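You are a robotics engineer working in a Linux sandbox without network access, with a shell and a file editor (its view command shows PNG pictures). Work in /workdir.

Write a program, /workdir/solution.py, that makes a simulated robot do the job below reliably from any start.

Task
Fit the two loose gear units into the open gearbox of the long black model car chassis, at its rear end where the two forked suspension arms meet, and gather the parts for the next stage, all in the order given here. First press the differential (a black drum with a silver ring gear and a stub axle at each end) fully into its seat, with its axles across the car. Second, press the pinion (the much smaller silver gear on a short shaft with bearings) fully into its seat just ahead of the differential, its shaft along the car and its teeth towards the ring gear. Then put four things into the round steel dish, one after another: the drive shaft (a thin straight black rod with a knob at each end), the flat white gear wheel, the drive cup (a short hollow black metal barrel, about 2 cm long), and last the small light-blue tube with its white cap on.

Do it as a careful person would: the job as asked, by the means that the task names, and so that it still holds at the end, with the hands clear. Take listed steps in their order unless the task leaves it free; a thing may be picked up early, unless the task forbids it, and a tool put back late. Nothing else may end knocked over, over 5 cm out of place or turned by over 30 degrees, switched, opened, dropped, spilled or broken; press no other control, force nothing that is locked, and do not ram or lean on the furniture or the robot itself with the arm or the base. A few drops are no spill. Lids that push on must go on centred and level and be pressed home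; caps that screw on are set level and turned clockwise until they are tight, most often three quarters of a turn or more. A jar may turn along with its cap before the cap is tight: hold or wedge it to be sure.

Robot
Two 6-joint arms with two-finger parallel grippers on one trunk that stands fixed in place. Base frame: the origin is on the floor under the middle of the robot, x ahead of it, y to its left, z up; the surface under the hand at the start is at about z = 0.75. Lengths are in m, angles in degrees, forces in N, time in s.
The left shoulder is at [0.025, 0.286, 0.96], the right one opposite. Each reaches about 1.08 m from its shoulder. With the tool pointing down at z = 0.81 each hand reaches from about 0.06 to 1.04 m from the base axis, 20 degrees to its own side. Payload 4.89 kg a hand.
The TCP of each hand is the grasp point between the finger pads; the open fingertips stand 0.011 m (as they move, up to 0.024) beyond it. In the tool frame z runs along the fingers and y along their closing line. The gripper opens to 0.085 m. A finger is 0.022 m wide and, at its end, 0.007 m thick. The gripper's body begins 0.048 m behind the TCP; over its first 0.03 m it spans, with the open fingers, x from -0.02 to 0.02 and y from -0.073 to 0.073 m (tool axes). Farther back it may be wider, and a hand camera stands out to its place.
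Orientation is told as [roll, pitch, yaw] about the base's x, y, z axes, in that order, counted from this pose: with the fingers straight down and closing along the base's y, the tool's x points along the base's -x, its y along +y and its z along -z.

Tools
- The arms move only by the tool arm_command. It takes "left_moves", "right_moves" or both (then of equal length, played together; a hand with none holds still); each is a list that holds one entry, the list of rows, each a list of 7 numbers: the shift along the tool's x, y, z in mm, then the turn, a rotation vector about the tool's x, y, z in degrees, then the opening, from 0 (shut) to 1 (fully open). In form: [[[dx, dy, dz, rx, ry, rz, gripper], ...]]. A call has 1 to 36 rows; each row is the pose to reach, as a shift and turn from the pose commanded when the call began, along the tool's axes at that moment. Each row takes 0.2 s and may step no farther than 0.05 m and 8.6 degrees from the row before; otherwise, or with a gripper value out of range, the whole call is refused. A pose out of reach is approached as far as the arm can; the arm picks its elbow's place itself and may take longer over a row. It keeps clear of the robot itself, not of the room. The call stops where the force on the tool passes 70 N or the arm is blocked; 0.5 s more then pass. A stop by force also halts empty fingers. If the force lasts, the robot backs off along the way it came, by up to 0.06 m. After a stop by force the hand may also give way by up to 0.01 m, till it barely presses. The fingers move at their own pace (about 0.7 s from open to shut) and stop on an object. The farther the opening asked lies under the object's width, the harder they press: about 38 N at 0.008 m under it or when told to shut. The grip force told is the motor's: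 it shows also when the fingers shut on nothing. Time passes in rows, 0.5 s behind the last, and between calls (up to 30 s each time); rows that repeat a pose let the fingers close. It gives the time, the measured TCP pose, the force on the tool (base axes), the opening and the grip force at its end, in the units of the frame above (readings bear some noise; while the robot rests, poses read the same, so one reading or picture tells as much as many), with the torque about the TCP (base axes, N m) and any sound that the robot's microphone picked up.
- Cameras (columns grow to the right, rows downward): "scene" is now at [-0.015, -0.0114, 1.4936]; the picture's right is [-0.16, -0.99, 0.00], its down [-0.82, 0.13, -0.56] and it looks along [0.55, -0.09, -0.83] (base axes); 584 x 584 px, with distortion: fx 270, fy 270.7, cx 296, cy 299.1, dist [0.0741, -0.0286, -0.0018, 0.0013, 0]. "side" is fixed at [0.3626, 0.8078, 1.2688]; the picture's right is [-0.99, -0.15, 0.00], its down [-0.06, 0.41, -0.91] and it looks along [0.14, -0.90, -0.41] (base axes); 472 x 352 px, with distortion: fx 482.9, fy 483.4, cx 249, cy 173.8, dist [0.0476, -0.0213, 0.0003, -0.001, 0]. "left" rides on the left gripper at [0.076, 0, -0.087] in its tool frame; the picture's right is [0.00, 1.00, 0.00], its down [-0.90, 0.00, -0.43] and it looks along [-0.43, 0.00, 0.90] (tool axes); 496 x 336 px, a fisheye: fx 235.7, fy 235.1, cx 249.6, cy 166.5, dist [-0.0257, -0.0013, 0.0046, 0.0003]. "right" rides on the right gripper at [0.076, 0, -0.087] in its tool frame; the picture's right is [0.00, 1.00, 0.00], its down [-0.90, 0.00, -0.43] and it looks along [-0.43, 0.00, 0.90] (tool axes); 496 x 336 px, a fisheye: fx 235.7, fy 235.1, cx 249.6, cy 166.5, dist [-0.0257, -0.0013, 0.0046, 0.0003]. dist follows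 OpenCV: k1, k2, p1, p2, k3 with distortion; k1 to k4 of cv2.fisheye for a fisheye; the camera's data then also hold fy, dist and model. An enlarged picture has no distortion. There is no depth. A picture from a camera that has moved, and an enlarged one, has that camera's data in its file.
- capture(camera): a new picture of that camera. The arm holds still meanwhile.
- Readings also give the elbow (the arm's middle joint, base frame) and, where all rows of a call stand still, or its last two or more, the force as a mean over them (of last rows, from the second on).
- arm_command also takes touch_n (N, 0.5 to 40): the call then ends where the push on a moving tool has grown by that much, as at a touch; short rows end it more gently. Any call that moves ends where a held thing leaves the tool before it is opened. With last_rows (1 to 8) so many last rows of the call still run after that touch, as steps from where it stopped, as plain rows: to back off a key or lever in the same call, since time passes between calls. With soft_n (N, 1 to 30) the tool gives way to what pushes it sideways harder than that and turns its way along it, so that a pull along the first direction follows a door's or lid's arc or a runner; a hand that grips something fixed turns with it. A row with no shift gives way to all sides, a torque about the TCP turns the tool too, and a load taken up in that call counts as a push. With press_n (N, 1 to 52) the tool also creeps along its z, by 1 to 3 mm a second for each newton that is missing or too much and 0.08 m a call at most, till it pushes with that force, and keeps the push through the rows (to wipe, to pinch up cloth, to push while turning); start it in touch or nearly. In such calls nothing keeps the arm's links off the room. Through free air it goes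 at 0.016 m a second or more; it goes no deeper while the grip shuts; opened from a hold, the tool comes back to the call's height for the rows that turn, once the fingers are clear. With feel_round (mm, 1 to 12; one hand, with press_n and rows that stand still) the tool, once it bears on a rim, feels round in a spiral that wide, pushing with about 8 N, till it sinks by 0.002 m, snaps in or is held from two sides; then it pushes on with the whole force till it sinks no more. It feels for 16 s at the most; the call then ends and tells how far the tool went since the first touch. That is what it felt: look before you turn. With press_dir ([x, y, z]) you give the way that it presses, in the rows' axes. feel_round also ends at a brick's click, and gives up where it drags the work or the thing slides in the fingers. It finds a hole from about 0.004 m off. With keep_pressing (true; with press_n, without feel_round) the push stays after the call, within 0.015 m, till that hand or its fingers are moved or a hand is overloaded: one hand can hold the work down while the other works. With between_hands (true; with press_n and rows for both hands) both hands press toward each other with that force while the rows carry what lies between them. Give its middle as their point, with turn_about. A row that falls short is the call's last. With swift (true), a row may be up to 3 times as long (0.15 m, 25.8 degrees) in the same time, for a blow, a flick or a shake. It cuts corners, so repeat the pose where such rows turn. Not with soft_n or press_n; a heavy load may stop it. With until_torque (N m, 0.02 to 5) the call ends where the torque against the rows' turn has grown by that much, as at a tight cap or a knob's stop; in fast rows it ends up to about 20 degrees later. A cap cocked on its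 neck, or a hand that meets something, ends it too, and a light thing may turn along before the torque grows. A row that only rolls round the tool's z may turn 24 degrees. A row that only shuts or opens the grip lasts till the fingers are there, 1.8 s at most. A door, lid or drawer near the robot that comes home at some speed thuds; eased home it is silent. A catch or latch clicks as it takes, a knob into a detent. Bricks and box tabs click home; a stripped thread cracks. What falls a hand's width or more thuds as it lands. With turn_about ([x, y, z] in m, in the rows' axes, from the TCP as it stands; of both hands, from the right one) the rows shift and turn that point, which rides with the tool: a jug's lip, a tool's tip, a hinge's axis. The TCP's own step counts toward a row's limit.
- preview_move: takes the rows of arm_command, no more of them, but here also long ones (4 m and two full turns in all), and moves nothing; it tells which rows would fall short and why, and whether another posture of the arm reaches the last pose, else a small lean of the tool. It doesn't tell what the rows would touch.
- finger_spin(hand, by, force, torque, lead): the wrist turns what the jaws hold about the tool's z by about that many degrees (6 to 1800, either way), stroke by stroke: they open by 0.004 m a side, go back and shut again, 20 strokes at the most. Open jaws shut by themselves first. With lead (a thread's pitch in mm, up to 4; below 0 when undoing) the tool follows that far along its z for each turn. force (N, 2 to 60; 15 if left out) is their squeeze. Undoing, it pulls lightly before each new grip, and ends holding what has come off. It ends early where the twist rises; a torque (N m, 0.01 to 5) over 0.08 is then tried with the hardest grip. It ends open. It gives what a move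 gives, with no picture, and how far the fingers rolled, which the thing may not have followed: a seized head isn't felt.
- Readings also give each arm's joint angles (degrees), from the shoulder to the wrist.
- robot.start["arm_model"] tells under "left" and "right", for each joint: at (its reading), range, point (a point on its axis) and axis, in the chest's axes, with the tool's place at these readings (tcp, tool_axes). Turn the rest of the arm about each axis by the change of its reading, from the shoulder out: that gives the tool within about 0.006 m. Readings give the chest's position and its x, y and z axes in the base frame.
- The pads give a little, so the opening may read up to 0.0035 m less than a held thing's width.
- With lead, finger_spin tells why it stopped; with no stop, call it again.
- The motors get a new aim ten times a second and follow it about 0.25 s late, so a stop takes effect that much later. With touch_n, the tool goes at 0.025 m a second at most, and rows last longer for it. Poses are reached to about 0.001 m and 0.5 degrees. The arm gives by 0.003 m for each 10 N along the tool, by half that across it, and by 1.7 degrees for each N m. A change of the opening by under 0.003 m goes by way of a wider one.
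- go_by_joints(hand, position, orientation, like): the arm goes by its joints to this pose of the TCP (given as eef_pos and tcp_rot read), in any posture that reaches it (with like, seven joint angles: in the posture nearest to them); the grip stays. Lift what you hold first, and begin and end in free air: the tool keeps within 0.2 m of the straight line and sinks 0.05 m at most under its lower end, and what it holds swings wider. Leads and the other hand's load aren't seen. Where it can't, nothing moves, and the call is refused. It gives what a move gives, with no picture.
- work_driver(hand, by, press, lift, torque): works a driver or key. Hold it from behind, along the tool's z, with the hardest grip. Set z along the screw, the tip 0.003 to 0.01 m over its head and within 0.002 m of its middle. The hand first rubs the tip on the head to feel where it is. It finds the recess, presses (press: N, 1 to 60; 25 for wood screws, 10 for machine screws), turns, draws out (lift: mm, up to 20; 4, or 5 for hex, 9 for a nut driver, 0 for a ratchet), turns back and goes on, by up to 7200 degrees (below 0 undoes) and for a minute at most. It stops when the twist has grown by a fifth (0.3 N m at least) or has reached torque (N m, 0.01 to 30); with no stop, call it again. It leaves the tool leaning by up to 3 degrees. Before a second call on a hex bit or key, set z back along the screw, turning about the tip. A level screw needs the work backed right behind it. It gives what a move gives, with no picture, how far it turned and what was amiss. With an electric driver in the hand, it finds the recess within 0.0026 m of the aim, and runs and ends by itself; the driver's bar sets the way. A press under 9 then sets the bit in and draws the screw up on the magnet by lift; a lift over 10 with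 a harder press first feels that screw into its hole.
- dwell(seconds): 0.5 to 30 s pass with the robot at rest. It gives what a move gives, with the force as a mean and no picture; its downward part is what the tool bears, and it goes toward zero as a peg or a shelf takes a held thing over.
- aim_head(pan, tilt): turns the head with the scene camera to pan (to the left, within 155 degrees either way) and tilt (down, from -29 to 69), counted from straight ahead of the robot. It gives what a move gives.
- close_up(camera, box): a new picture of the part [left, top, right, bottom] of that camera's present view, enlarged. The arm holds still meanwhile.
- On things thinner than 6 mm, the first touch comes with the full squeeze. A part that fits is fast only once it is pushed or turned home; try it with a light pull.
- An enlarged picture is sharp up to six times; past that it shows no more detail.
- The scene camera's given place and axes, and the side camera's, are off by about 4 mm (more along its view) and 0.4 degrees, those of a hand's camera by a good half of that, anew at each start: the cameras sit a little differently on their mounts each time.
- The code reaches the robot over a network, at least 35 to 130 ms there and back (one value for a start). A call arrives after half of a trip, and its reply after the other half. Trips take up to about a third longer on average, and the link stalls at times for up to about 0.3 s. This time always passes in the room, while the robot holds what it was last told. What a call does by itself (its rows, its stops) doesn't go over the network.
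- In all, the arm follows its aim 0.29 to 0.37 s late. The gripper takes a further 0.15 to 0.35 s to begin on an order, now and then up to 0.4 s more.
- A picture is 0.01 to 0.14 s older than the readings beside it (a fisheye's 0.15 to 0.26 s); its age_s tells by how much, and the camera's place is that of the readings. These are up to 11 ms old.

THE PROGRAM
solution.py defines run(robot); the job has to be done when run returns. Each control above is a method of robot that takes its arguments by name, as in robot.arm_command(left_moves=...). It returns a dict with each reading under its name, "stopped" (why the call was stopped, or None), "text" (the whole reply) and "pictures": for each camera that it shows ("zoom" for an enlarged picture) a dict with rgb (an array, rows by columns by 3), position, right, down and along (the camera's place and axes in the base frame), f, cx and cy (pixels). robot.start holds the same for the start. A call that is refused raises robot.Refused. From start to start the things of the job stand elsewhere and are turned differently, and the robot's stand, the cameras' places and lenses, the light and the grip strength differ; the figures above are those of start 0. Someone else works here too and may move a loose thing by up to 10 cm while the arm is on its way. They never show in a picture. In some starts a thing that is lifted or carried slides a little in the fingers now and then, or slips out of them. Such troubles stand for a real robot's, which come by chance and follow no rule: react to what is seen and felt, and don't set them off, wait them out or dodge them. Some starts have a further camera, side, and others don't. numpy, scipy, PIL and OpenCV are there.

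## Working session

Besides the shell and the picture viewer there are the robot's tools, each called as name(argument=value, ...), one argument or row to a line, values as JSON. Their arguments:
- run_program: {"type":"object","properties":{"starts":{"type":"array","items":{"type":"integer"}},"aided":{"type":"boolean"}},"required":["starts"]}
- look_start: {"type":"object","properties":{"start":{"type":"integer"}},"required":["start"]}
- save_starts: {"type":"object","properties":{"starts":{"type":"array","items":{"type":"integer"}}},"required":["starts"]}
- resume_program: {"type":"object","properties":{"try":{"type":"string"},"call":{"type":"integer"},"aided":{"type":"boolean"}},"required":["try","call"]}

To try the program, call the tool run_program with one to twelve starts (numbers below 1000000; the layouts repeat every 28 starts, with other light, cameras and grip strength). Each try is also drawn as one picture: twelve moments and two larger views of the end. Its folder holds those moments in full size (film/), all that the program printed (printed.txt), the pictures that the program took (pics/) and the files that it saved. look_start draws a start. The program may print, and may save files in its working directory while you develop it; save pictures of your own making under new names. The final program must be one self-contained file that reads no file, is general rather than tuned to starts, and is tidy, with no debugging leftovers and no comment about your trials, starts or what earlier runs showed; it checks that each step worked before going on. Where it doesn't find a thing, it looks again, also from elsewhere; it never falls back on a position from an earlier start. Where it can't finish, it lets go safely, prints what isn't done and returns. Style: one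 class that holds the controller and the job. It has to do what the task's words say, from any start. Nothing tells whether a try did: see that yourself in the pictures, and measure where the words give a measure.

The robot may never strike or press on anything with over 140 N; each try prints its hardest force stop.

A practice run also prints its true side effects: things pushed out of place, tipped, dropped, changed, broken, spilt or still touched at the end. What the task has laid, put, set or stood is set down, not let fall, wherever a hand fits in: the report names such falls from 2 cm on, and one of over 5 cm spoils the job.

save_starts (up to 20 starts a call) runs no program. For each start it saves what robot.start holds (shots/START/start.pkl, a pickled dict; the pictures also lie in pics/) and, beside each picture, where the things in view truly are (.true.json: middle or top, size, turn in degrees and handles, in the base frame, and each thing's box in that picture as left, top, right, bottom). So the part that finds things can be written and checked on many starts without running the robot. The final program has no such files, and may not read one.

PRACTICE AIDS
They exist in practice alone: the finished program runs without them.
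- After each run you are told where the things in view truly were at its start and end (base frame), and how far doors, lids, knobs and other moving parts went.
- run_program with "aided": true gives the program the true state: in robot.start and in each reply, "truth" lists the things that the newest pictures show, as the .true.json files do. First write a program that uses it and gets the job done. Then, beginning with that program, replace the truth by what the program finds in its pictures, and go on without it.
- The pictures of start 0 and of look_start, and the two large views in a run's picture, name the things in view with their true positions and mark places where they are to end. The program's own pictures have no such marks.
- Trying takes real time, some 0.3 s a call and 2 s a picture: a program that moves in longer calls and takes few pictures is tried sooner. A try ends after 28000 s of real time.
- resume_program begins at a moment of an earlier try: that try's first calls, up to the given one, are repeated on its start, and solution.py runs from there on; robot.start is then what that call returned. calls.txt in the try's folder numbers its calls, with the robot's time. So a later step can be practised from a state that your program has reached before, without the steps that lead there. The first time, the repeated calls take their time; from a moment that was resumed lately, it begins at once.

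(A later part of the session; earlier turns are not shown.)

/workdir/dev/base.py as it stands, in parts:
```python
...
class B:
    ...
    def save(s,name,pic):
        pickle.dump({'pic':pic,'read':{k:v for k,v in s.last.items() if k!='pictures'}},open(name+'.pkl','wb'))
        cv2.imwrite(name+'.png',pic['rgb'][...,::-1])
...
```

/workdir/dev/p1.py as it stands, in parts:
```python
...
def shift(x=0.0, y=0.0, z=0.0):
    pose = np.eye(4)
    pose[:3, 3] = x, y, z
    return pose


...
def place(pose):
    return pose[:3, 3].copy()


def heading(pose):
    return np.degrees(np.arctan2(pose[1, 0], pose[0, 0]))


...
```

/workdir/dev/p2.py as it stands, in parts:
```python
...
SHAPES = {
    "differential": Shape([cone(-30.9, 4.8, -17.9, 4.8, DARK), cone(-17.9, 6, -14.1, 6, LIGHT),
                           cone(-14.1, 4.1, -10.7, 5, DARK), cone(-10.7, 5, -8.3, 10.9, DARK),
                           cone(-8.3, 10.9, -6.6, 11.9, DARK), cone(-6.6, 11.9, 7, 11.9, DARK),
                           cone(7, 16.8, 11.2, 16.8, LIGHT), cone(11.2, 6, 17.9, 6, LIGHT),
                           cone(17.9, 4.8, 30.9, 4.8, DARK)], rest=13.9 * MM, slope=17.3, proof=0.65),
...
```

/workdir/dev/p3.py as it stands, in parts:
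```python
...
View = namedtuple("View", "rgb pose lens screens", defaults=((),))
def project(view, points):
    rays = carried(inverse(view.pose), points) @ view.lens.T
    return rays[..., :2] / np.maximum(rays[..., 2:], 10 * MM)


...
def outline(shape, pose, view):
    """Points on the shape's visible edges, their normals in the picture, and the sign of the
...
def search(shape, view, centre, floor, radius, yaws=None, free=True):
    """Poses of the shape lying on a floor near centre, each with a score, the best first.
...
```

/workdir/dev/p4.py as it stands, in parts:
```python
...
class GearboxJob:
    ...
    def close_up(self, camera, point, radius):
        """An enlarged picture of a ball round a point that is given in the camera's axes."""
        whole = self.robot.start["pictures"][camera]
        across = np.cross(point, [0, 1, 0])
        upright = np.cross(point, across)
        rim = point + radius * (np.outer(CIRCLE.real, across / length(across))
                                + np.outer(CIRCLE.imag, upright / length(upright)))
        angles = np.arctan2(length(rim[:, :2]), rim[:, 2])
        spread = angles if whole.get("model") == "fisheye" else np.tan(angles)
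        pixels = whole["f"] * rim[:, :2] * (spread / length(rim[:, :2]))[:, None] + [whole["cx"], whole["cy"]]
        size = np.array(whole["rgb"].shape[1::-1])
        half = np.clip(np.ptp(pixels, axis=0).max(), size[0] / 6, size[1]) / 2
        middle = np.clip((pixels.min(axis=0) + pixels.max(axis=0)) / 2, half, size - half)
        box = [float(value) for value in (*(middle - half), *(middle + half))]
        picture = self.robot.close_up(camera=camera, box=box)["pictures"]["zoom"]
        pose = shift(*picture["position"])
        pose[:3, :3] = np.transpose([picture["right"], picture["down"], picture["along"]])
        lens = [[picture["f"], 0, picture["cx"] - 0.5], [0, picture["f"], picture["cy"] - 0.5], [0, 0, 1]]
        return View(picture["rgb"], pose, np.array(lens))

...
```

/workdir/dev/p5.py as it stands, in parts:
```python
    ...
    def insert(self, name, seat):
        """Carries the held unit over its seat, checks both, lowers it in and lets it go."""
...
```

```bash
cd /workdir && sed -n 520,944p solution.py
```

```text
        self.take_readings(self.robot.dwell(seconds=0.5))
        camera = self.tool() @ self.mount.get(self.hand, MOUNT)
        screens = fingers(self.width())
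        if self.held:
            screens += [carried(self.grip, corners) for corners, _ in SHAPES[self.held].pieces]
        view = self.close_up(self.hand, carried(inverse(camera), point), radius)
        return view._replace(pose=camera, screens=[carried(self.tool(), corners) for corners in screens])

    def calibrate(self):
        """Finds how the camera sits on this hand from where it sees the open fingers' pads."""
        for x, y in ((0.36, 0.42), (0.38, 0.30), (0.45, 0.20), (0.34, 0.52)):
            self.move(shift(x, y * SIDE[self.hand], self.table + 0.1) @ DOWN, 0.045)
            view = self.look(place(self.tool()), 0.06)._replace(pose=MOUNT, screens=())
            fits = [fit(pads(OPEN), shift(z=z), [view], (5, 5, 5, 0, 0, 0), reach=8 * MM) for z in (-0.005, 0, 0.005)]
            rough = max(fits, key=lambda found: found[1])[0]
            pose, seen = fit(pads(OPEN), rough, [view], (2, 2, 2, 0.3, 0.3, 0.3), reach=MM)
            if seen > 0.85:
                self.mount[self.hand] = inverse(pose) @ MOUNT
                return
        raise RuntimeError("the %s camera doesn't see its fingers" % self.hand)

    def spot(self, name):
        """The likeliest poses of a thing in the head camera's pictures."""
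        if not self.tiles:
            self.park()
            self.robot.aim_head(pan=-5, tilt=50)
            self.take_readings(self.robot.dwell(seconds=0.5))
            head = inverse(self.close_up("scene", UP, 0.5).pose)
            for centre in [(x, y) for y in (-0.07, -0.4, 0.26) for x in (0.38, 0.8)]:
                self.tiles[centre] = self.close_up("scene", carried(head, [*centre, self.table]), 0.23)
        return distinct([entry for centre, view in self.tiles.items()
                         for entry in search(SHAPES[name], view, centre, self.table, 0.26)], 0.4)

    def glance(self, name, centre):
        """The likeliest poses of a thing in a hand camera's wide view of the table round a place."""
        if not self.hover(centre):
            return []
        return distinct(search(SHAPES[name], self.look(centre, 0.15), centre, self.table, 0.13), 0.5)

    def trace(self, name, centre, radius):
        """Scored poses, from views from two sides, of a thing that may have fallen from the hand near a place."""
        shape = SHAPES[name]
        if name not in self.home or shape.flat:
            return []
        centre = np.array([centre[0], centre[1], self.table + shape.rest + 0.013])
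        views = [self.look(centre, radius + extent(shape) + 0.008) for yaw in (0, 90) if self.hover(centre, yaw)]
        return search_tumbled(shape, views, centre, radius)

    def leads(self, name):
        """Where to look for a thing: where it was, round about there, and then all over the table."""
        if name in self.where:
            yield self.where[name]
            yield from self.glance(name, place(self.where[name]))
            yield from distinct(self.trace(name, place(self.where[name]), 0.09), 0.45)
            self.tiles = {}
        yield from self.spot(name)
        for x in (0.4, 0.62, 0.84):
            for y in (-0.3, -0.1, 0.1, 0.3):
                yield from self.glance(name, np.array([x, y, self.table]))

    def examine(self, name, guess):
        """The pose of the thing if it lies flat at that place, on the table or in the dish."""
        shape, area = SHAPES[name], (place(guess), self.table, 0.025)
        inside = name != "dish" and self.in_dish(guess)
        if inside:
            area = place(self.where["dish"]), self.table + DISH_FLOOR, 0.035
        if not self.hover(area[0]):
            return None
        pose, score = search(shape, self.look(area[0], area[2] + extent(shape)), *area, free=not inside)[0]
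        return pose if score > shape.proof - (0.15 if inside else 0.05) else None

    def recognise(self, name, guess):
        """The pose of the thing if it lies at that place, flat or tumbled."""
        flat = self.examine(name, guess)
        if flat is not None and self.in_dish(flat):
            return flat
        for pose, score in self.trace(name, place(guess if flat is None else flat), 0.012)[:1]:
            if score > SHAPES[name].proof and (flat is None or length(place(pose) - place(flat)) > 3 * MM):
                return pose
        return flat

    def find(self, name):
        """Looks for a loose thing and gives its pose."""
        for guess in chain(self.leads(name), self.leads(name)):
            pose = self.recognise(name, guess)
            if pose is not None:
                self.where[name] = pose
                return pose
        raise LookupError("the %s is nowhere in sight" % name)

    def in_dish(self, pose):
        return "dish" in self.where and length((place(pose) - place(self.where["dish"]))[:2]) < 0.04

    def sight_gearbox(self, guess):
        """The gearbox's pose as the hand's camera sees it near the guess, or None."""
        yaws = heading(guess) + np.array([0, -2, 2, -4, 4, -6, 6])
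        pose = search(GEARBOX, self.look(place(guess), 0.06), place(guess), self.table, 0.035, yaws, free=False)[0][0]
        slack = (3, 3, 0.1, 0, 0, 1) if self.held else (3, 3, 3, 0, 0, 3)
        pose, seen = fit(GEARBOX, pose, [self.look(place(pose), 0.038)], slack)
        return pose if seen > 0.72 else None

    def find_gearbox(self):
        """Measures the gearbox's pose, and with it the table's height, with the open hand over it."""
        def guesses():
            if self.gearbox is not None:
                yield self.gearbox
                self.tiles = {}
            yield from (pose @ shift(z=GEARBOX.rest) for pose in self.spot("chassis"))

        for guess in guesses():
            for twist in (0, 90 * np.sign(wrap(-heading(guess)))):
                pose = self.sight_gearbox(guess) if self.hover(place(guess), heading(guess) + twist, 0.09) else None
                if pose is not None:
                    self.gearbox, self.table = pose, pose[2, 3] - GEARBOX.rest
                    return
        raise RuntimeError("the gearbox is not in sight")

    # ------------------------------------------------------------ handling

    def choose_hand(self, *points):
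        """Changes hands where the other one reaches these places with more ease."""
        def distance(hand):
            return max(posture(hand, shift(*point) @ DOWN).radius for point in points)

        nearer = min(SIDE, key=distance)
        if nearer != self.hand and distance(self.hand) > 0.62:
            self.park()
            self.hand = nearer

    def within_reach(self, tool, bend=20):
        """The pose, leaned about the fingertips so that the elbow keeps that bend and the arm isn't cramped."""
        tips = carried(tool, 0.024 * UP)
        bearing = np.radians(posture(self.hand, tool).bearing)
        for lean in sorted(range(-35, 46), key=abs):
            leaned = shift(*tips) @ turn(lean * np.sin(bearing), -lean * np.cos(bearing)) @ shift(*-tips) @ tool
            arm = posture(self.hand, leaned)
            if arm.bend > bend and arm.radius > 0.29:
                return leaned
        raise RuntimeError("a place is out of the %s hand's reach" % self.hand)

    def rise(self):
        """Draws the empty hand back along its fingers, above the things on the table, and opens it."""
        lack = self.table + 0.09 - self.tool()[2, 3]
        if lack > 0.005:
            self.move(self.within_reach(self.tool() @ shift(z=lack / self.tool()[2, 2])), 0.015)
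        self.opening[self.hand] = OPEN

    def park(self):
        self.rise()
        self.move(shift(0.42, 0.56 * SIDE[self.hand], self.table + 0.25) @ DOWN, 0.045)

    def hover(self, point, yaw=0.0, height=0.11):
        """Brings an open hand over a place. Tells whether one reaches it."""
        tool = shift(point[0], point[1], self.table + height) @ turn(z=yaw) @ DOWN
        if point[0] < 0.2 or not 0.17 < min(posture(hand, tool).radius for hand in SIDE) < 1.05:
            return False
        self.choose_hand(point)
        self.rise()
        self.move(self.within_reach(tool))
        return True

    def grasp_pose(self, pose, hold, lean):
        """The tool's pose for a hold on a thing, leaning by so much along the thing's axis."""
        return self.within_reach(pose @ shift(hold.at) @ turn(y=-lean) @ shift(hold.beside, 0, -hold.below)
                                 @ turn(z=hold.twist) @ DOWN @ shift(z=-fingertip(hold.width)))

    def approach(self, pose, hold, lean):
        self.opening[self.hand] = hold.width + hold.play
        goal = self.grasp_pose(pose, hold, lean)
        back = max(0.04, (self.table + 0.068 - goal[2, 3]) / -goal[2, 2])
        self.move(self.within_reach(goal @ shift(z=-back)))

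    def grasp(self, name, pose, hold, lean):
        """Lowers the fingers round a thing and shuts them. Tells whether there was room for that."""
        goal, start = self.grasp_pose(pose, hold, lean), self.tool()
        touched = self.move(goal @ shift(z=-0.014), 0.004, touch=3)
        if not touched:
            self.settle(goal @ shift(z=-0.014), 0.01, (1, 1, 2))
            touched = self.move(goal, 0.0015, touch=3)
        if touched:
            if self.tool()[2, 3] - goal[2, 3] > hold.below - 0.8 * MM:
                self.move(start, 0.008)
                return False
            goal[2, 3] = self.tool()[2, 3] + 0.7 * MM
        self.settle(goal, within=(0.7, 0.7, 0.5))
        self.set_jaws(hold.squeeze)
        self.home.setdefault(name, pose)
        if not 0.7 * hold.width < self.width() < hold.width + 4 * MM:
            self.set_jaws(hold.width + hold.play)
            raise RuntimeError("the fingers missed the %s" % name)
        self.held, self.hold, self.grip = name, hold, inverse(self.tool()) @ pose
        if not hold.twist:      # the pads centre and square what they grip
            self.grip = shift(self.grip[0, 3], 0, self.grip[2, 3]) @ turn(y=180 + slope(self.grip))
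        return True

    def pick(self, name, lean=0.0):
        """Takes a thing from where it lies. Tells whether it is held in the usual way."""
        shape, pose, (usual, *others) = SHAPES[name], self.where[name], HOLDS[name]
        askew = wrap(posture(self.hand, pose @ DOWN).bearing - heading(pose))
        pose = pose @ turn(z=shape.period * np.round(askew / shape.period))
        if abs(pose[2, 3] - self.table - shape.rest) < 1.5 * MM and abs(slope(pose) - shape.slope) < 0.1:
            self.approach(pose, usual, lean)
            view = self.look(place(pose), extent(shape) + 0.012)
            pose, seen = fit(shape, pose, [view], (5, 5, 0.3, 0, 0, 5 * (shape.period > 1)))
            if seen < shape.proof:
                raise RuntimeError("the %s has moved" % name)
            self.grasp(name, pose, usual, lean)
        for hold in others:
            if not self.held:
                self.approach(pose, hold, -slope(pose))
                self.grasp(name, pose, hold, -slope(pose))
        if not self.held:
            raise RuntimeError("there is no room for the fingers at the %s" % name)
        self.move(self.within_reach(shift(z=0.033) @ self.tool()), 0.008)
        return self.hold is usual

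    def let_go(self, margin=4 * MM):
        """Opens the fingers a little and draws them back along themselves."""
        self.where[self.held] = self.tool() @ self.grip
        self.held = None
        self.set_jaws(max(self.width(), self.hold.width) + margin)
        self.move(self.within_reach(self.tool() @ shift(z=-0.03)), 0.006)

    def laying_pose(self, spot, floor):
        """The tool's pose that lays the held thing on a floor at a spot, as flat as the wrist allows."""
        shape = SHAPES[self.held]
        tool = lying(shape, *place(spot)[:2], floor, heading(spot)) @ inverse(self.grip)
        lean = attitude(self.hand, tool)[3:6]
        centre = place(tool @ self.grip)
        return shift(*centre) @ turn(*-lean * max(0, 1 - 30 / max(length(lean), 1))) @ shift(*-centre) @ tool

    def set_down(self, goal):
        """Lowers the held thing from above the tool's goal till it touches, and lets it go."""
        self.move(shift(z=-4 * MM) @ goal, 0.0015, touch=2)
        self.let_go()

    def put_back(self):
        """Lays the held thing on the table where it lay at first."""
        goal = self.within_reach(self.laying_pose(self.home[self.held], self.table))
        height = max(self.tool()[2, 3], self.table + 0.085)
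        for pose in (self.tool(), goal):
            self.move(self.within_reach(shift(z=height - pose[2, 3]) @ pose), 0.015)
        self.move(shift(z=0.025) @ goal, 0.01)
        self.set_down(goal)

    def recover(self):
        """Ends with the hand empty and clear."""
        self.tiles = {}
        while self.held:
            self.take_readings(self.robot.dwell(seconds=2))
            if self.width() < self.hold.squeeze + 0.8 * MM:
                lost = self.tool() @ self.grip      # a moving hand stops well past the place of a fall
                back = place(self.where[self.held]) - place(lost)
                self.where[self.held] = shift(*back * 0.05 / max(length(back), 0.05)) @ lost
                self.held = None
                break
            try:
                self.put_back()
            except RuntimeError:
                if "left the tool" not in self.readings["text"]:
                    raise
        self.rise()

    # ------------------------------------------------------------ the gear units

    def seat(self, name):
        """Takes one gear unit a step towards its seat, from wherever it is."""
        if self.snapped:
            return
        self.find_gearbox()
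        off = inverse(self.gearbox @ SEATS[name]) @ self.find(name)
        self.choose_hand(place(self.where[name]), place(self.gearbox))
        lean = self.lean_at(self.gearbox @ SEATS[name] @ shift(HOLDS[name][0].at, 0, 0.022))
        if np.all(np.abs(place(off)) < np.multiply((5, 2, 3), MM)) and off[0, 0] > 0.99:
            self.work_home(name, off[0, 3])
        elif self.pick(name, lean if name == "differential" else 0.0):
            self.insert(name, SEATS[name] @ turn(x=0.0 if name == "differential" else -lean))
        else:
            raise RuntimeError("the %s needs a better hold" % name)
        self.press(name)
        if not self.snapped:
            raise RuntimeError("the %s hasn't snapped in" % name)

    def lean_at(self, tips):
        """The least lean across the car with which the fingertips reach this place."""
        for lean in sorted(range(-35, 36), key=abs):
            tool = shift(*place(tips)) @ turn(z=heading(self.gearbox)) @ turn(y=-lean) @ DOWN @ shift(z=-0.024)
            if posture(self.hand, tool).bend > 16:
                return lean
        raise RuntimeError("the gearbox is out of reach")

    def insert(self, name, seat):
        """Carries the held unit over its seat, checks both, lowers it in and lets it go."""
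        def tool_at(height):
            return self.within_reach(shift(z=height) @ self.gearbox @ seat @ inverse(self.grip), 12)

        over = shift(*0.6 * (place(self.gearbox) - place(self.gearbox @ seat))) @ tool_at(0.025)
        self.move(shift(*(place(self.tool()) - place(over))[:2]) @ over, 0.01)
        self.move(over, 0.02)
        pose = self.sight_gearbox(self.gearbox)
        if pose is None or length(place(pose) - place(self.gearbox)) > 0.012:
            raise RuntimeError("the chassis has moved")
        self.gearbox = pose
        self.move(tool_at(0.024), 0.004)
        self.check_grip()
        self.settle(tool_at(0.018 if name == "differential" else 0.013), 0.004, (0.4, 0.5, 1))
        if not self.move(tool_at(0.009), 0.001, touch=2):
            self.settle(tool_at(0.009), within=(0.5, 0.6, 1))
            self.move(tool_at(0), 0.0005, touch=2)
        if self.tool()[2, 3] > tool_at(0.01)[2, 3]:
            raise RuntimeError("the %s doesn't enter the gearbox" % name)
        self.let_go(7 * MM)

    def check_grip(self):
        """Measures how the held unit has slid or tipped between the pads."""
        shape = SHAPES[self.held]._replace(backdrop=BACKDROP)
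        view = self.look(place(self.tool() @ self.grip), 0.038)
        view = view._replace(pose=self.mount[self.hand], screens=fingers(self.width()))
        slack = (2, 0.3, 2, 0, 8 if self.held == "differential" else 0, 0.5)
        pose, seen = max((fit(shape, self.grip @ turn(y=tip), [view], slack) for tip in (0, slack[4], -slack[4])),
                         key=lambda found: found[1])
        sight = place(pose) - place(view.pose)
        slide = place(pose) - place(self.grip)
        slide -= sight * (slide @ sight) / (sight @ sight)      # one picture tells little about depth
        tip = rotation_vector(inverse(self.grip) @ pose)[1]
        if seen < 0.5 or length(slide) > 2 * MM or abs(tip) > 10:
            raise RuntimeError("the %s has slid in the fingers" % self.held)
        self.grip = shift(*slide) @ self.grip @ turn(y=tip)

    def press(self, name):
        """Presses on the unit's top with the shut fingers."""
        along, top = (-9 * MM, 12 * MM) if name == "differential" else (-6 * MM, 5.8 * MM)
        tips = self.gearbox @ SEATS[name] @ shift(along, 0, top)
        goal = (shift(*place(tips)) @ turn(z=heading(self.gearbox)) @ turn(y=-self.lean_at(tips @ shift(z=0.015)))
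                @ turn(z=heading(SEATS[name])) @ DOWN @ shift(z=-fingertip(0)))
        self.set_jaws(0)
        self.settle(shift(z=0.009) @ goal, 0.005, (1, 1, 2))
        self.move(shift(z=-0.006) @ goal, 0.0005, touch=9)
        self.move(self.within_reach(self.tool() @ shift(z=-0.02)), 0.005)

    def work_home(self, name, along):
        """Holds a unit that lies loose in its seat, so far along its axis, by the shaft, and presses and rocks
        it by turns. The bearings roll on a little along the seat's walls each time, till they snap in."""
        pose = self.gearbox @ SEATS[name] @ shift(min(along, 0))
        self.approach(pose, STUBS[name], 0.0)
        if not self.grasp(name, pose, STUBS[name], 0.0):
            raise RuntimeError("there is no room for the fingers at the %s" % name)
        axes = self.tool()[:3, :3].T @ pose[:3, :3]
        pressing = (-1.8, -3.6, -3.6, 0)        # a harder push on the shaft would lever the unit out
        centring = [(0, 0, 1.5)] + [(-along / MM, 0, up) for up in (1.5, *pressing)]
        rocking = [(0, 1.2, 0), (0, 1.2, 1.4), (0, -1.2, 1.4), (0, -1.2, 0)] + [(0, 0, up) for up in pressing]
        for path in [centring] + 16 * [rocking]:
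            self.send([[*axes @ step, 0, 0, 0] for step in np.repeat(path, 2, axis=0)])
            if self.snapped or self.readings["stopped"] or self.width() < 0.7 * self.hold.width:
                break
        else:
            self.snapped |= self.resists_pull()
        self.let_go()

    def resists_pull(self):
        """Lifts the held unit a little and tells whether the chassis hangs on it."""
        start = self.tool()
        self.move(shift(z=3 * MM) @ start, 0.001)
        load = -np.mean([self.robot.dwell(seconds=2)[self.hand + "_wrist_force"][2] for _ in range(5)])
        self.move(start, 0.001)
        return bool(load > 2)

    # ------------------------------------------------------------ the dish

    def gather(self, name):
        """Lays one thing in its own spot in the dish."""
        centre = place(self.find("dish"))
        if self.in_dish(self.find(name)):
            return
        self.choose_hand(place(self.where[name]), centre)
        self.pick(name)
        spot = shift(*centre) @ DISH_SPOTS[name]
        if abs(wrap(heading(spot) - posture(self.hand, spot @ DOWN).bearing)) > 90:
            spot = spot @ turn(z=180)
        goal = self.within_reach(self.laying_pose(spot, self.table + DISH_FLOOR))
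        self.move(shift(z=0.029) @ goal, 0.02)
        pose, score = search(SHAPES["dish"], self.look(centre, 0.08), centre, self.table, 0.03, free=False)[0]
        if score < 0.55 or length(place(pose) - centre) > 0.011:
            raise RuntimeError("the dish has moved")
        self.settle(shift(z=0.024) @ goal, 0.01, (1, 1, 2))
        self.set_down(goal)
        if not self.in_dish(self.find(name)):
            raise RuntimeError("the %s is not in the dish" % name)

    # ------------------------------------------------------------ the job

    def prepare(self):
        for self.hand in SIDE:
            self.calibrate()
            self.park()

    def attempt(self, step, name):
        self.snapped = False
        for _ in range(TRIES):
            try:
                step(name)
                return
            except (RuntimeError, self.robot.Refused) as trouble:
                print("Trying again:", trouble)
                self.recover()
        raise RuntimeError("too many tries")

    def run(self):
        steps = [(self.seat, name) for name in SEATS] + [(self.gather, name) for name in DISH_SPOTS]
        try:
            self.prepare()
            while steps:
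                self.attempt(*steps[0])
                steps.pop(0)
        except (RuntimeError, LookupError, self.robot.Refused) as trouble:
            print("Not done: %s (%s)" % (", ".join(name for _, name in steps), trouble))
        try:
            self.recover()
            self.park()
        except (RuntimeError, self.robot.Refused) as trouble:
            print("The %s hand isn't parked (%s)" % (self.hand, trouble))


def run(robot):
    GearboxJob(robot).run()
```

```bash
cd /workdir && cut -c1-200 runs/063_start304/calls.txt | head -70; ls dev
```

```text
1 3.2 s arm_command
2 4.2 s dwell
3 4.3 s close_up
4 6.6 s arm_command
5 9.2 s arm_command
6 10.3 s dwell
7 10.4 s close_up
8 12.7 s arm_command
9 14.0 s arm_command
10 15.2 s aim_head
11 16.3 s dwell
12 16.4 s close_up
13 16.5 s close_up
14 16.6 s close_up
15 16.7 s close_up
16 16.8 s close_up
17 16.9 s close_up
18 17.0 s close_up
19 20.0 s arm_command
20 21.1 s aim_head
21 22.2 s dwell
22 22.3 s close_up
23 22.4 s close_up
24 22.5 s close_up
25 22.6 s close_up
26 22.7 s close_up
27 22.8 s close_up
28 22.9 s close_up
29 25.9 s arm_command
30 26.9 s aim_head
31 28.1 s dwell
32 28.1 s close_up
33 28.2 s close_up
34 28.4 s close_up
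35 28.4 s close_up
36 28.6 s close_up
37 28.7 s close_up
38 28.8 s close_up
39 32.0 s arm_command
40 33.1 s aim_head
41 34.1 s dwell
42 34.2 s close_up
43 34.3 s close_up
44 34.5 s close_up
45 34.6 s close_up
46 34.7 s close_up
47 34.8 s close_up
48 34.9 s close_up
49 37.8 s arm_command
50 38.9 s aim_head
51 40.0 s dwell
52 40.1 s close_up
53 40.2 s close_up
54 40.3 s close_up
55 40.4 s close_up
56 40.5 s close_up
57 40.6 s close_up
58 40.7 s close_up
59 48.1 s arm_command
60 49.2 s dwell
61 49.2 s close_up
62 50.6 s dwell
63 50.7 s close_up
64 68.5 s arm_command
65 69.6 s dwell
66 69.7 s close_up
67 72.0 s arm_command
68 73.1 s dwell
69 73.2 s close_up
70 75.8 s arm_command
ba.py
ba2.py
base.py
cams.py
dbg.py
e1.py
e2.py
e3.py
e4.py
e5.py
e6.py
e7.py
e8.py
e_force.py
e_insp.py
e_insp2.py
e_insp3.py
e_noise.py
e_prev.py
e_pull.py
e_roll.py
e_roll2.py
e_roll3.py
e_stub.py
e_wh.py
ed.py
ev.py
h_drop.py
h_mix.py
insp_core.py
lst.py
lst2.py
meas.py
meas2.py
mk.sh
mkres.py
mont.py
p1.py
p2.py
p3.py
p4.py
p5.py
sum.sh
sum2.sh
t1.py
t10.py
t11.py
t12.py
t13.py
t14.py
t15.py
t16.py
t17.py
t18.py
t19.py
t2.py
t20.py
t21.py
t3.py
t4.py
t5.py
t6.py
t7.py
t8.py
t9.py
vis.py
x.py
```

View /workdir/runs/063_start304/film.png

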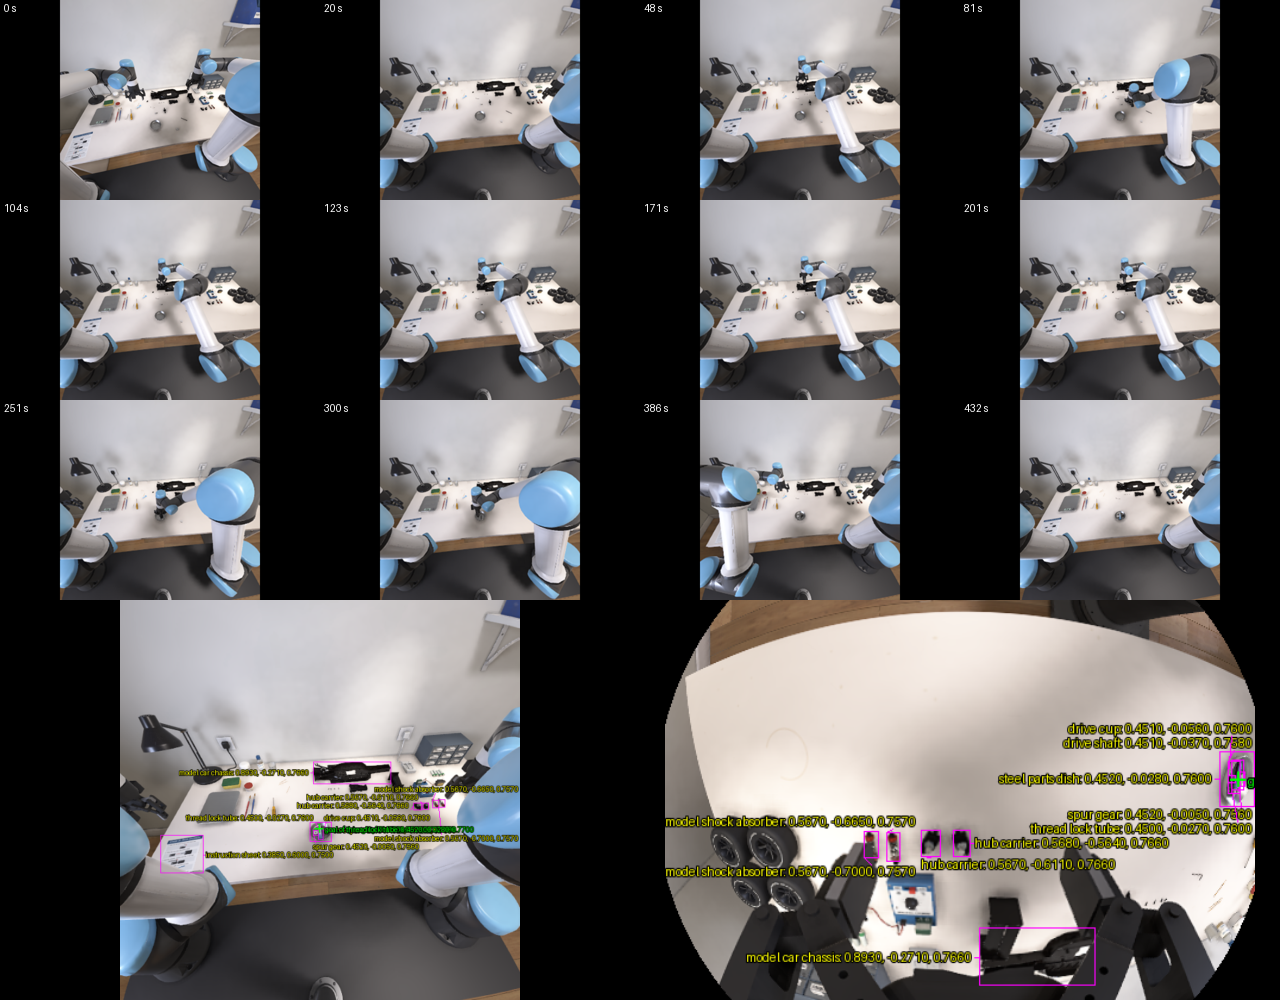

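```bash
cd /workdir && cat runs/063_start304/pics/015_zoom.json; cat > dev/t22.py <<'E'
import sys, json, glob, numpy as np, cv2
sys.path.insert(0,'/workdir')
import importlib
S = importlib.import_module(sys.argv[2] if len(sys.argv)>2 else 'final_063')
from PIL import Image
def load(p):
    j=json.load(open(p.replace('.png','.json')))
    pose=S.shift(*j['position']); pose[:3,:3]=np.transpose([j['right'],j['down'],j['along']])
    lens=np.array([[j['f'],0,j['cx']-.5],[0,j['f'],j['cy']-.5],[0,0,1]])
    return S.View(np.array(Image.open(p).convert('RGB')),pose,lens)
d=sys.argv[1]
fs=sorted(glob.glob(d+'/pics/*_zoom.png'))
centres=[(x, y) for y in (-0.07, -0.4, 0.26) for x in (0.38, 0.8)]
ims=[]
for k in range(5):
    grp=fs[2+7*k+1:2+7*k+7]
    if load(grp[0]).pose[2,3]<1.3: break
    for c,f in zip(centres,grp):
        v=load(f)
        r=S.search(S.SHAPES['chassis'],v,c,0.75,0.26)
        print(f[-12:],c,[(np.round(S.place(p),3).tolist(),round(S.heading(p)),round(s,2)) for p,s in r[:2]])
        if k==0:
            im=v.rgb.copy()
            for (p,s),col in zip(r[:2],[(255,0,0),(0,255,0)]):
                pts,_,_=S.outline(S.SHAPES['chassis'],p,v)
                for u in S.project(v,pts): cv2.circle(im,(int(u[0]),int(u[1])),1,col,-1)
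            ims.append(cv2.resize(im,(500,500)))
    print()
Image.fromarray(np.vstack([np.hstack(ims[1::2]),np.hstack(ims[0::2])])).save('/workdir/v_tiles.png')
E
python dev/t22.py runs/063_start304
```

```text
{"position": [-0.0086, -0.0067, 1.5012], "right": [-0.0874, -0.9962, 0.0], "down": [-0.7633, 0.0669, -0.6426], "along": [0.6402, -0.0561, -0.7662], "f": 1030.5, "cx": 253.7, "cy": 52.4, "age_s": 0.017}015_zoom.png (0.38, -0.07) [([0.408, -0.07, 0.75], -7, np.float64(0.06))]
016_zoom.png (0.8, -0.07) [([0.873, -0.086, 0.75], 1, np.float64(0.39)), ([0.84, 0.184, 0.75], 12, np.float64(0.2))]
017_zoom.png (0.38, -0.4) [([0.393, -0.4, 0.75], 6, np.float64(0.04))]
018_zoom.png (0.8, -0.4) [([0.901, -0.446, 0.75], -170, np.float64(0.28)), ([0.968, -0.656, 0.75], -174, np.float64(0.24))]
019_zoom.png (0.38, 0.26) [([0.38, 0.26, 0.75], 0, np.float64(0.01))]
020_zoom.png (0.8, 0.26) [([0.838, 0.241, 0.75], -7, np.float64(0.1)), ([1.012, 0.461, 0.75], 0, np.float64(0.07))]

026_zoom.png (0.38, -0.07) [([0.407, -0.083, 0.75], -8, np.float64(0.05))]
027_zoom.png (0.8, -0.07) [([0.873, -0.086, 0.75], 1, np.float64(0.4)), ([0.84, 0.184, 0.75], 12, np.float64(0.2))]
028_zoom.png (0.38, -0.4) [([0.393, -0.4, 0.75], 5, np.float64(0.05))]
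029_zoom.png (0.8, -0.4) [([0.9, -0.446, 0.75], -170, np.float64(0.31)), ([0.968, -0.656, 0.75], -174, np.float64(0.24))]
030_zoom.png (0.38, 0.26) [([0.38, 0.26, 0.75], 0, np.float64(0.01))]
031_zoom.png (0.8, 0.26) [([0.838, 0.241, 0.75], -7, np.float64(0.1)), ([1.012, 0.461, 0.75], -1, np.float64(0.07))]

037_zoom.png (0.38, -0.07) [([0.408, -0.07, 0.75], -7, np.float64(0.06))]
038_zoom.png (0.8, -0.07) [([0.873, -0.086, 0.75], 1, np.float64(0.39)), ([0.84, 0.184, 0.75], 12, np.float64(0.19))]
039_zoom.png (0.38, -0.4) [([0.393, -0.4, 0.75], 5, np.float64(0.04))]
040_zoom.png (0.8, -0.4) [([0.901, -0.446, 0.75], -170, np.float64(0.28)), ([0.968, -0.656, 0.75], -174, np.float64(0.24))]
041_zoom.png (0.38, 0.26) [([0.38, 0.26, 0.75], -1, np.float64(0.01))]
042_zoom.png (0.8, 0.26) [([0.838, 0.241, 0.75], -7, np.float64(0.1)), ([1.013, 0.461, 0.75], -1, np.float64(0.07))]

048_zoom.png (0.38, -0.07) [([0.407, -0.083, 0.75], -8, np.float64(0.05))]
049_zoom.png (0.8, -0.07) [([0.873, -0.086, 0.75], 1, np.float64(0.4)), ([0.84, 0.184, 0.75], 12, np.float64(0.2))]
050_zoom.png (0.38, -0.4) [([0.393, -0.401, 0.75], 6, np.float64(0.04))]
051_zoom.png (0.8, -0.4) [([0.901, -0.446, 0.75], -170, np.float64(0.29)), ([0.968, -0.656, 0.75], -174, np.float64(0.24))]
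052_zoom.png (0.38, 0.26) [([0.38, 0.26, 0.75], 0, np.float64(0.01))]
053_zoom.png (0.8, 0.26) [([0.838, 0.241, 0.75], -7, np.float64(0.1)), ([1.012, 0.461, 0.75], 0, np.float64(0.07))]

059_zoom.png (0.38, -0.07) [([0.407, -0.082, 0.75], -8, np.float64(0.04))]
060_zoom.png (0.8, -0.07) [([0.873, -0.086, 0.75], 1, np.float64(0.39)), ([0.841, 0.184, 0.75], 12, np.float64(0.2))]
061_zoom.png (0.38, -0.4) [([0.392, -0.4, 0.75], 6, np.float64(0.04))]
062_zoom.png (0.8, -0.4) [([0.873, -0.086, 0.75], 1, np.float64(0.48)), ([0.901, -0.445, 0.75], -170, np.float64(0.28))]
063_zoom.png (0.38, 0.26) [([0.38, 0.26, 0.75], 0, np.float64(0.01))]
064_zoom.png (0.8, 0.26) [([0.838, 0.241, 0.75], -7, np.float64(0.1)), ([1.013, 0.461, 0.75], -1, np.float64(0.07))]
```

View /workdir/v_tiles.png

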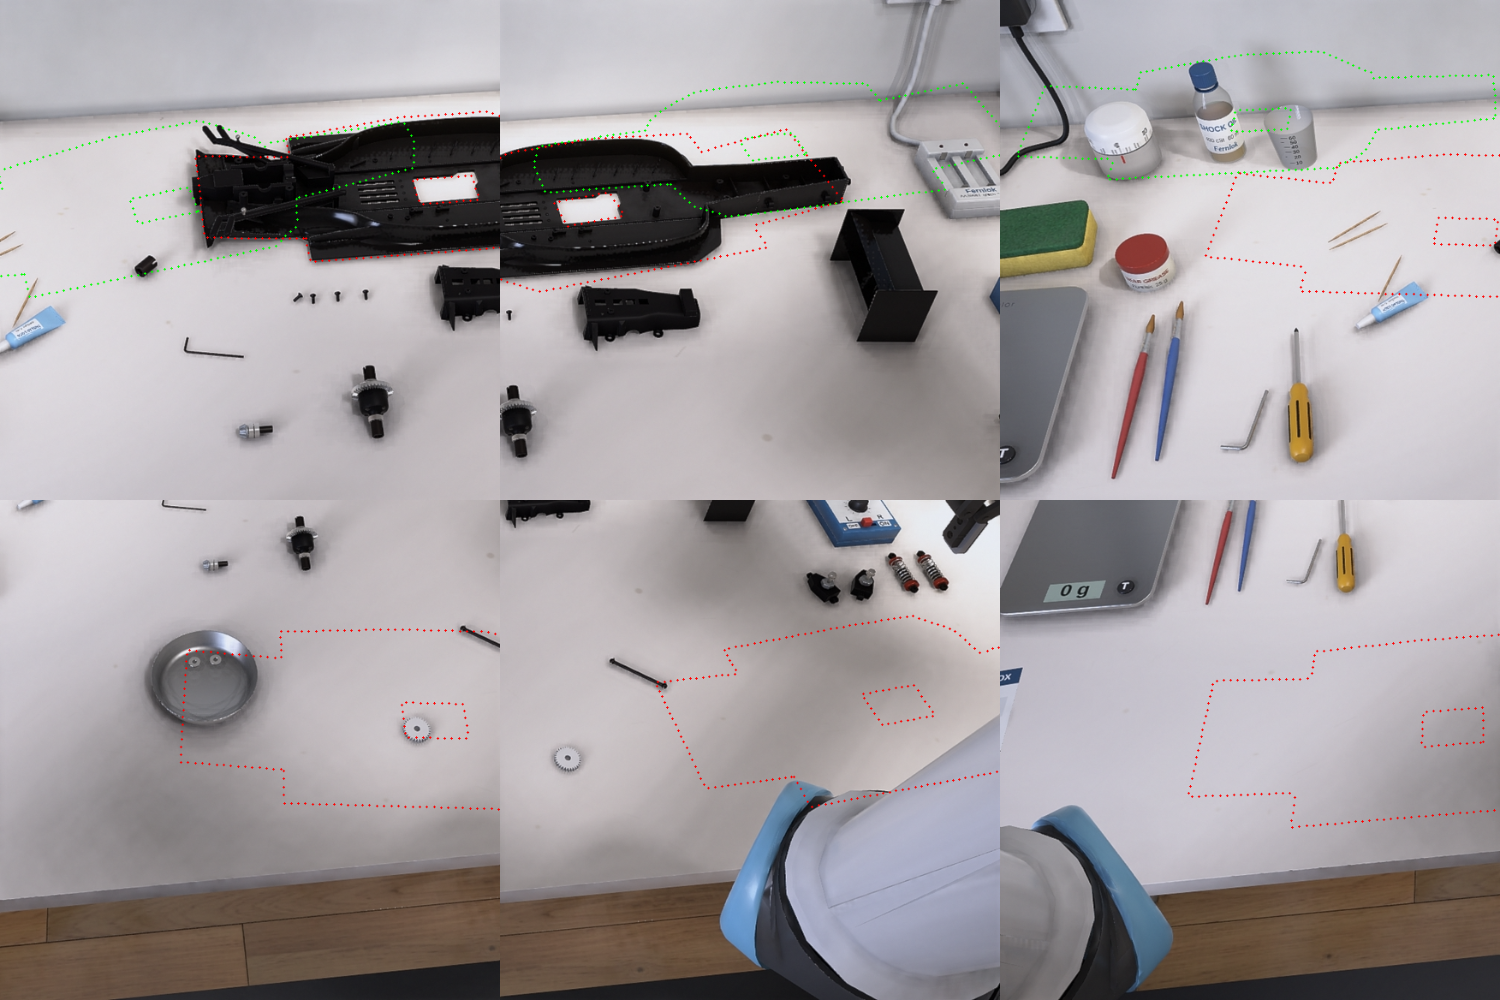

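```bash
cd /workdir && cat runs/063_start304/pics/014_zoom.json; echo; python - <<'E'
from PIL import Image
import glob,numpy as np
ims=[]
for s in (304,307,280,302,294,297):
    f=sorted(glob.glob('runs/063_start%d/pics/*_zoom.png'%s))[2]
    ims.append(np.array(Image.open(f).convert('RGB').resize((500,500))))
Image.fromarray(np.vstack([np.hstack(ims[:3]),np.hstack(ims[3:])])).save('v_wide.png')
E
ls shots | tr '\n' ' '; ls shots/0 shots/0/pics; cat dev/mk.sh; grep -n "def spot" dev/p*.py
```

```text
{"position": [-0.0086, -0.0067, 1.5012], "right": [-0.0874, -0.9962, 0.0], "down": [-0.7633, 0.0669, -0.6426], "along": [0.6402, -0.0561, -0.7662], "f": 593.7, "cx": 292.4, "cy": 291.3, "age_s": 0.041}
0 1 10 11 12 13 14 15 16 17 18 19 2 20 21 22 23 24 25 26 27 3 4 5 6 7 8 9 shots/0:
pics
start.pkl

shots/0/pics:
000_left.json
000_left.png
000_left.true.json
000_right.json
000_right.png
000_right.true.json
000_scene.json
000_scene.png
000_scene.true.json
000_side.json
000_side.png
000_side.true.json
cd /workdir; cat dev/p[1-5].py "$@" > solution.py; python3 -c "import solution"
dev/p5.py:2:    def spot(self, name):
```

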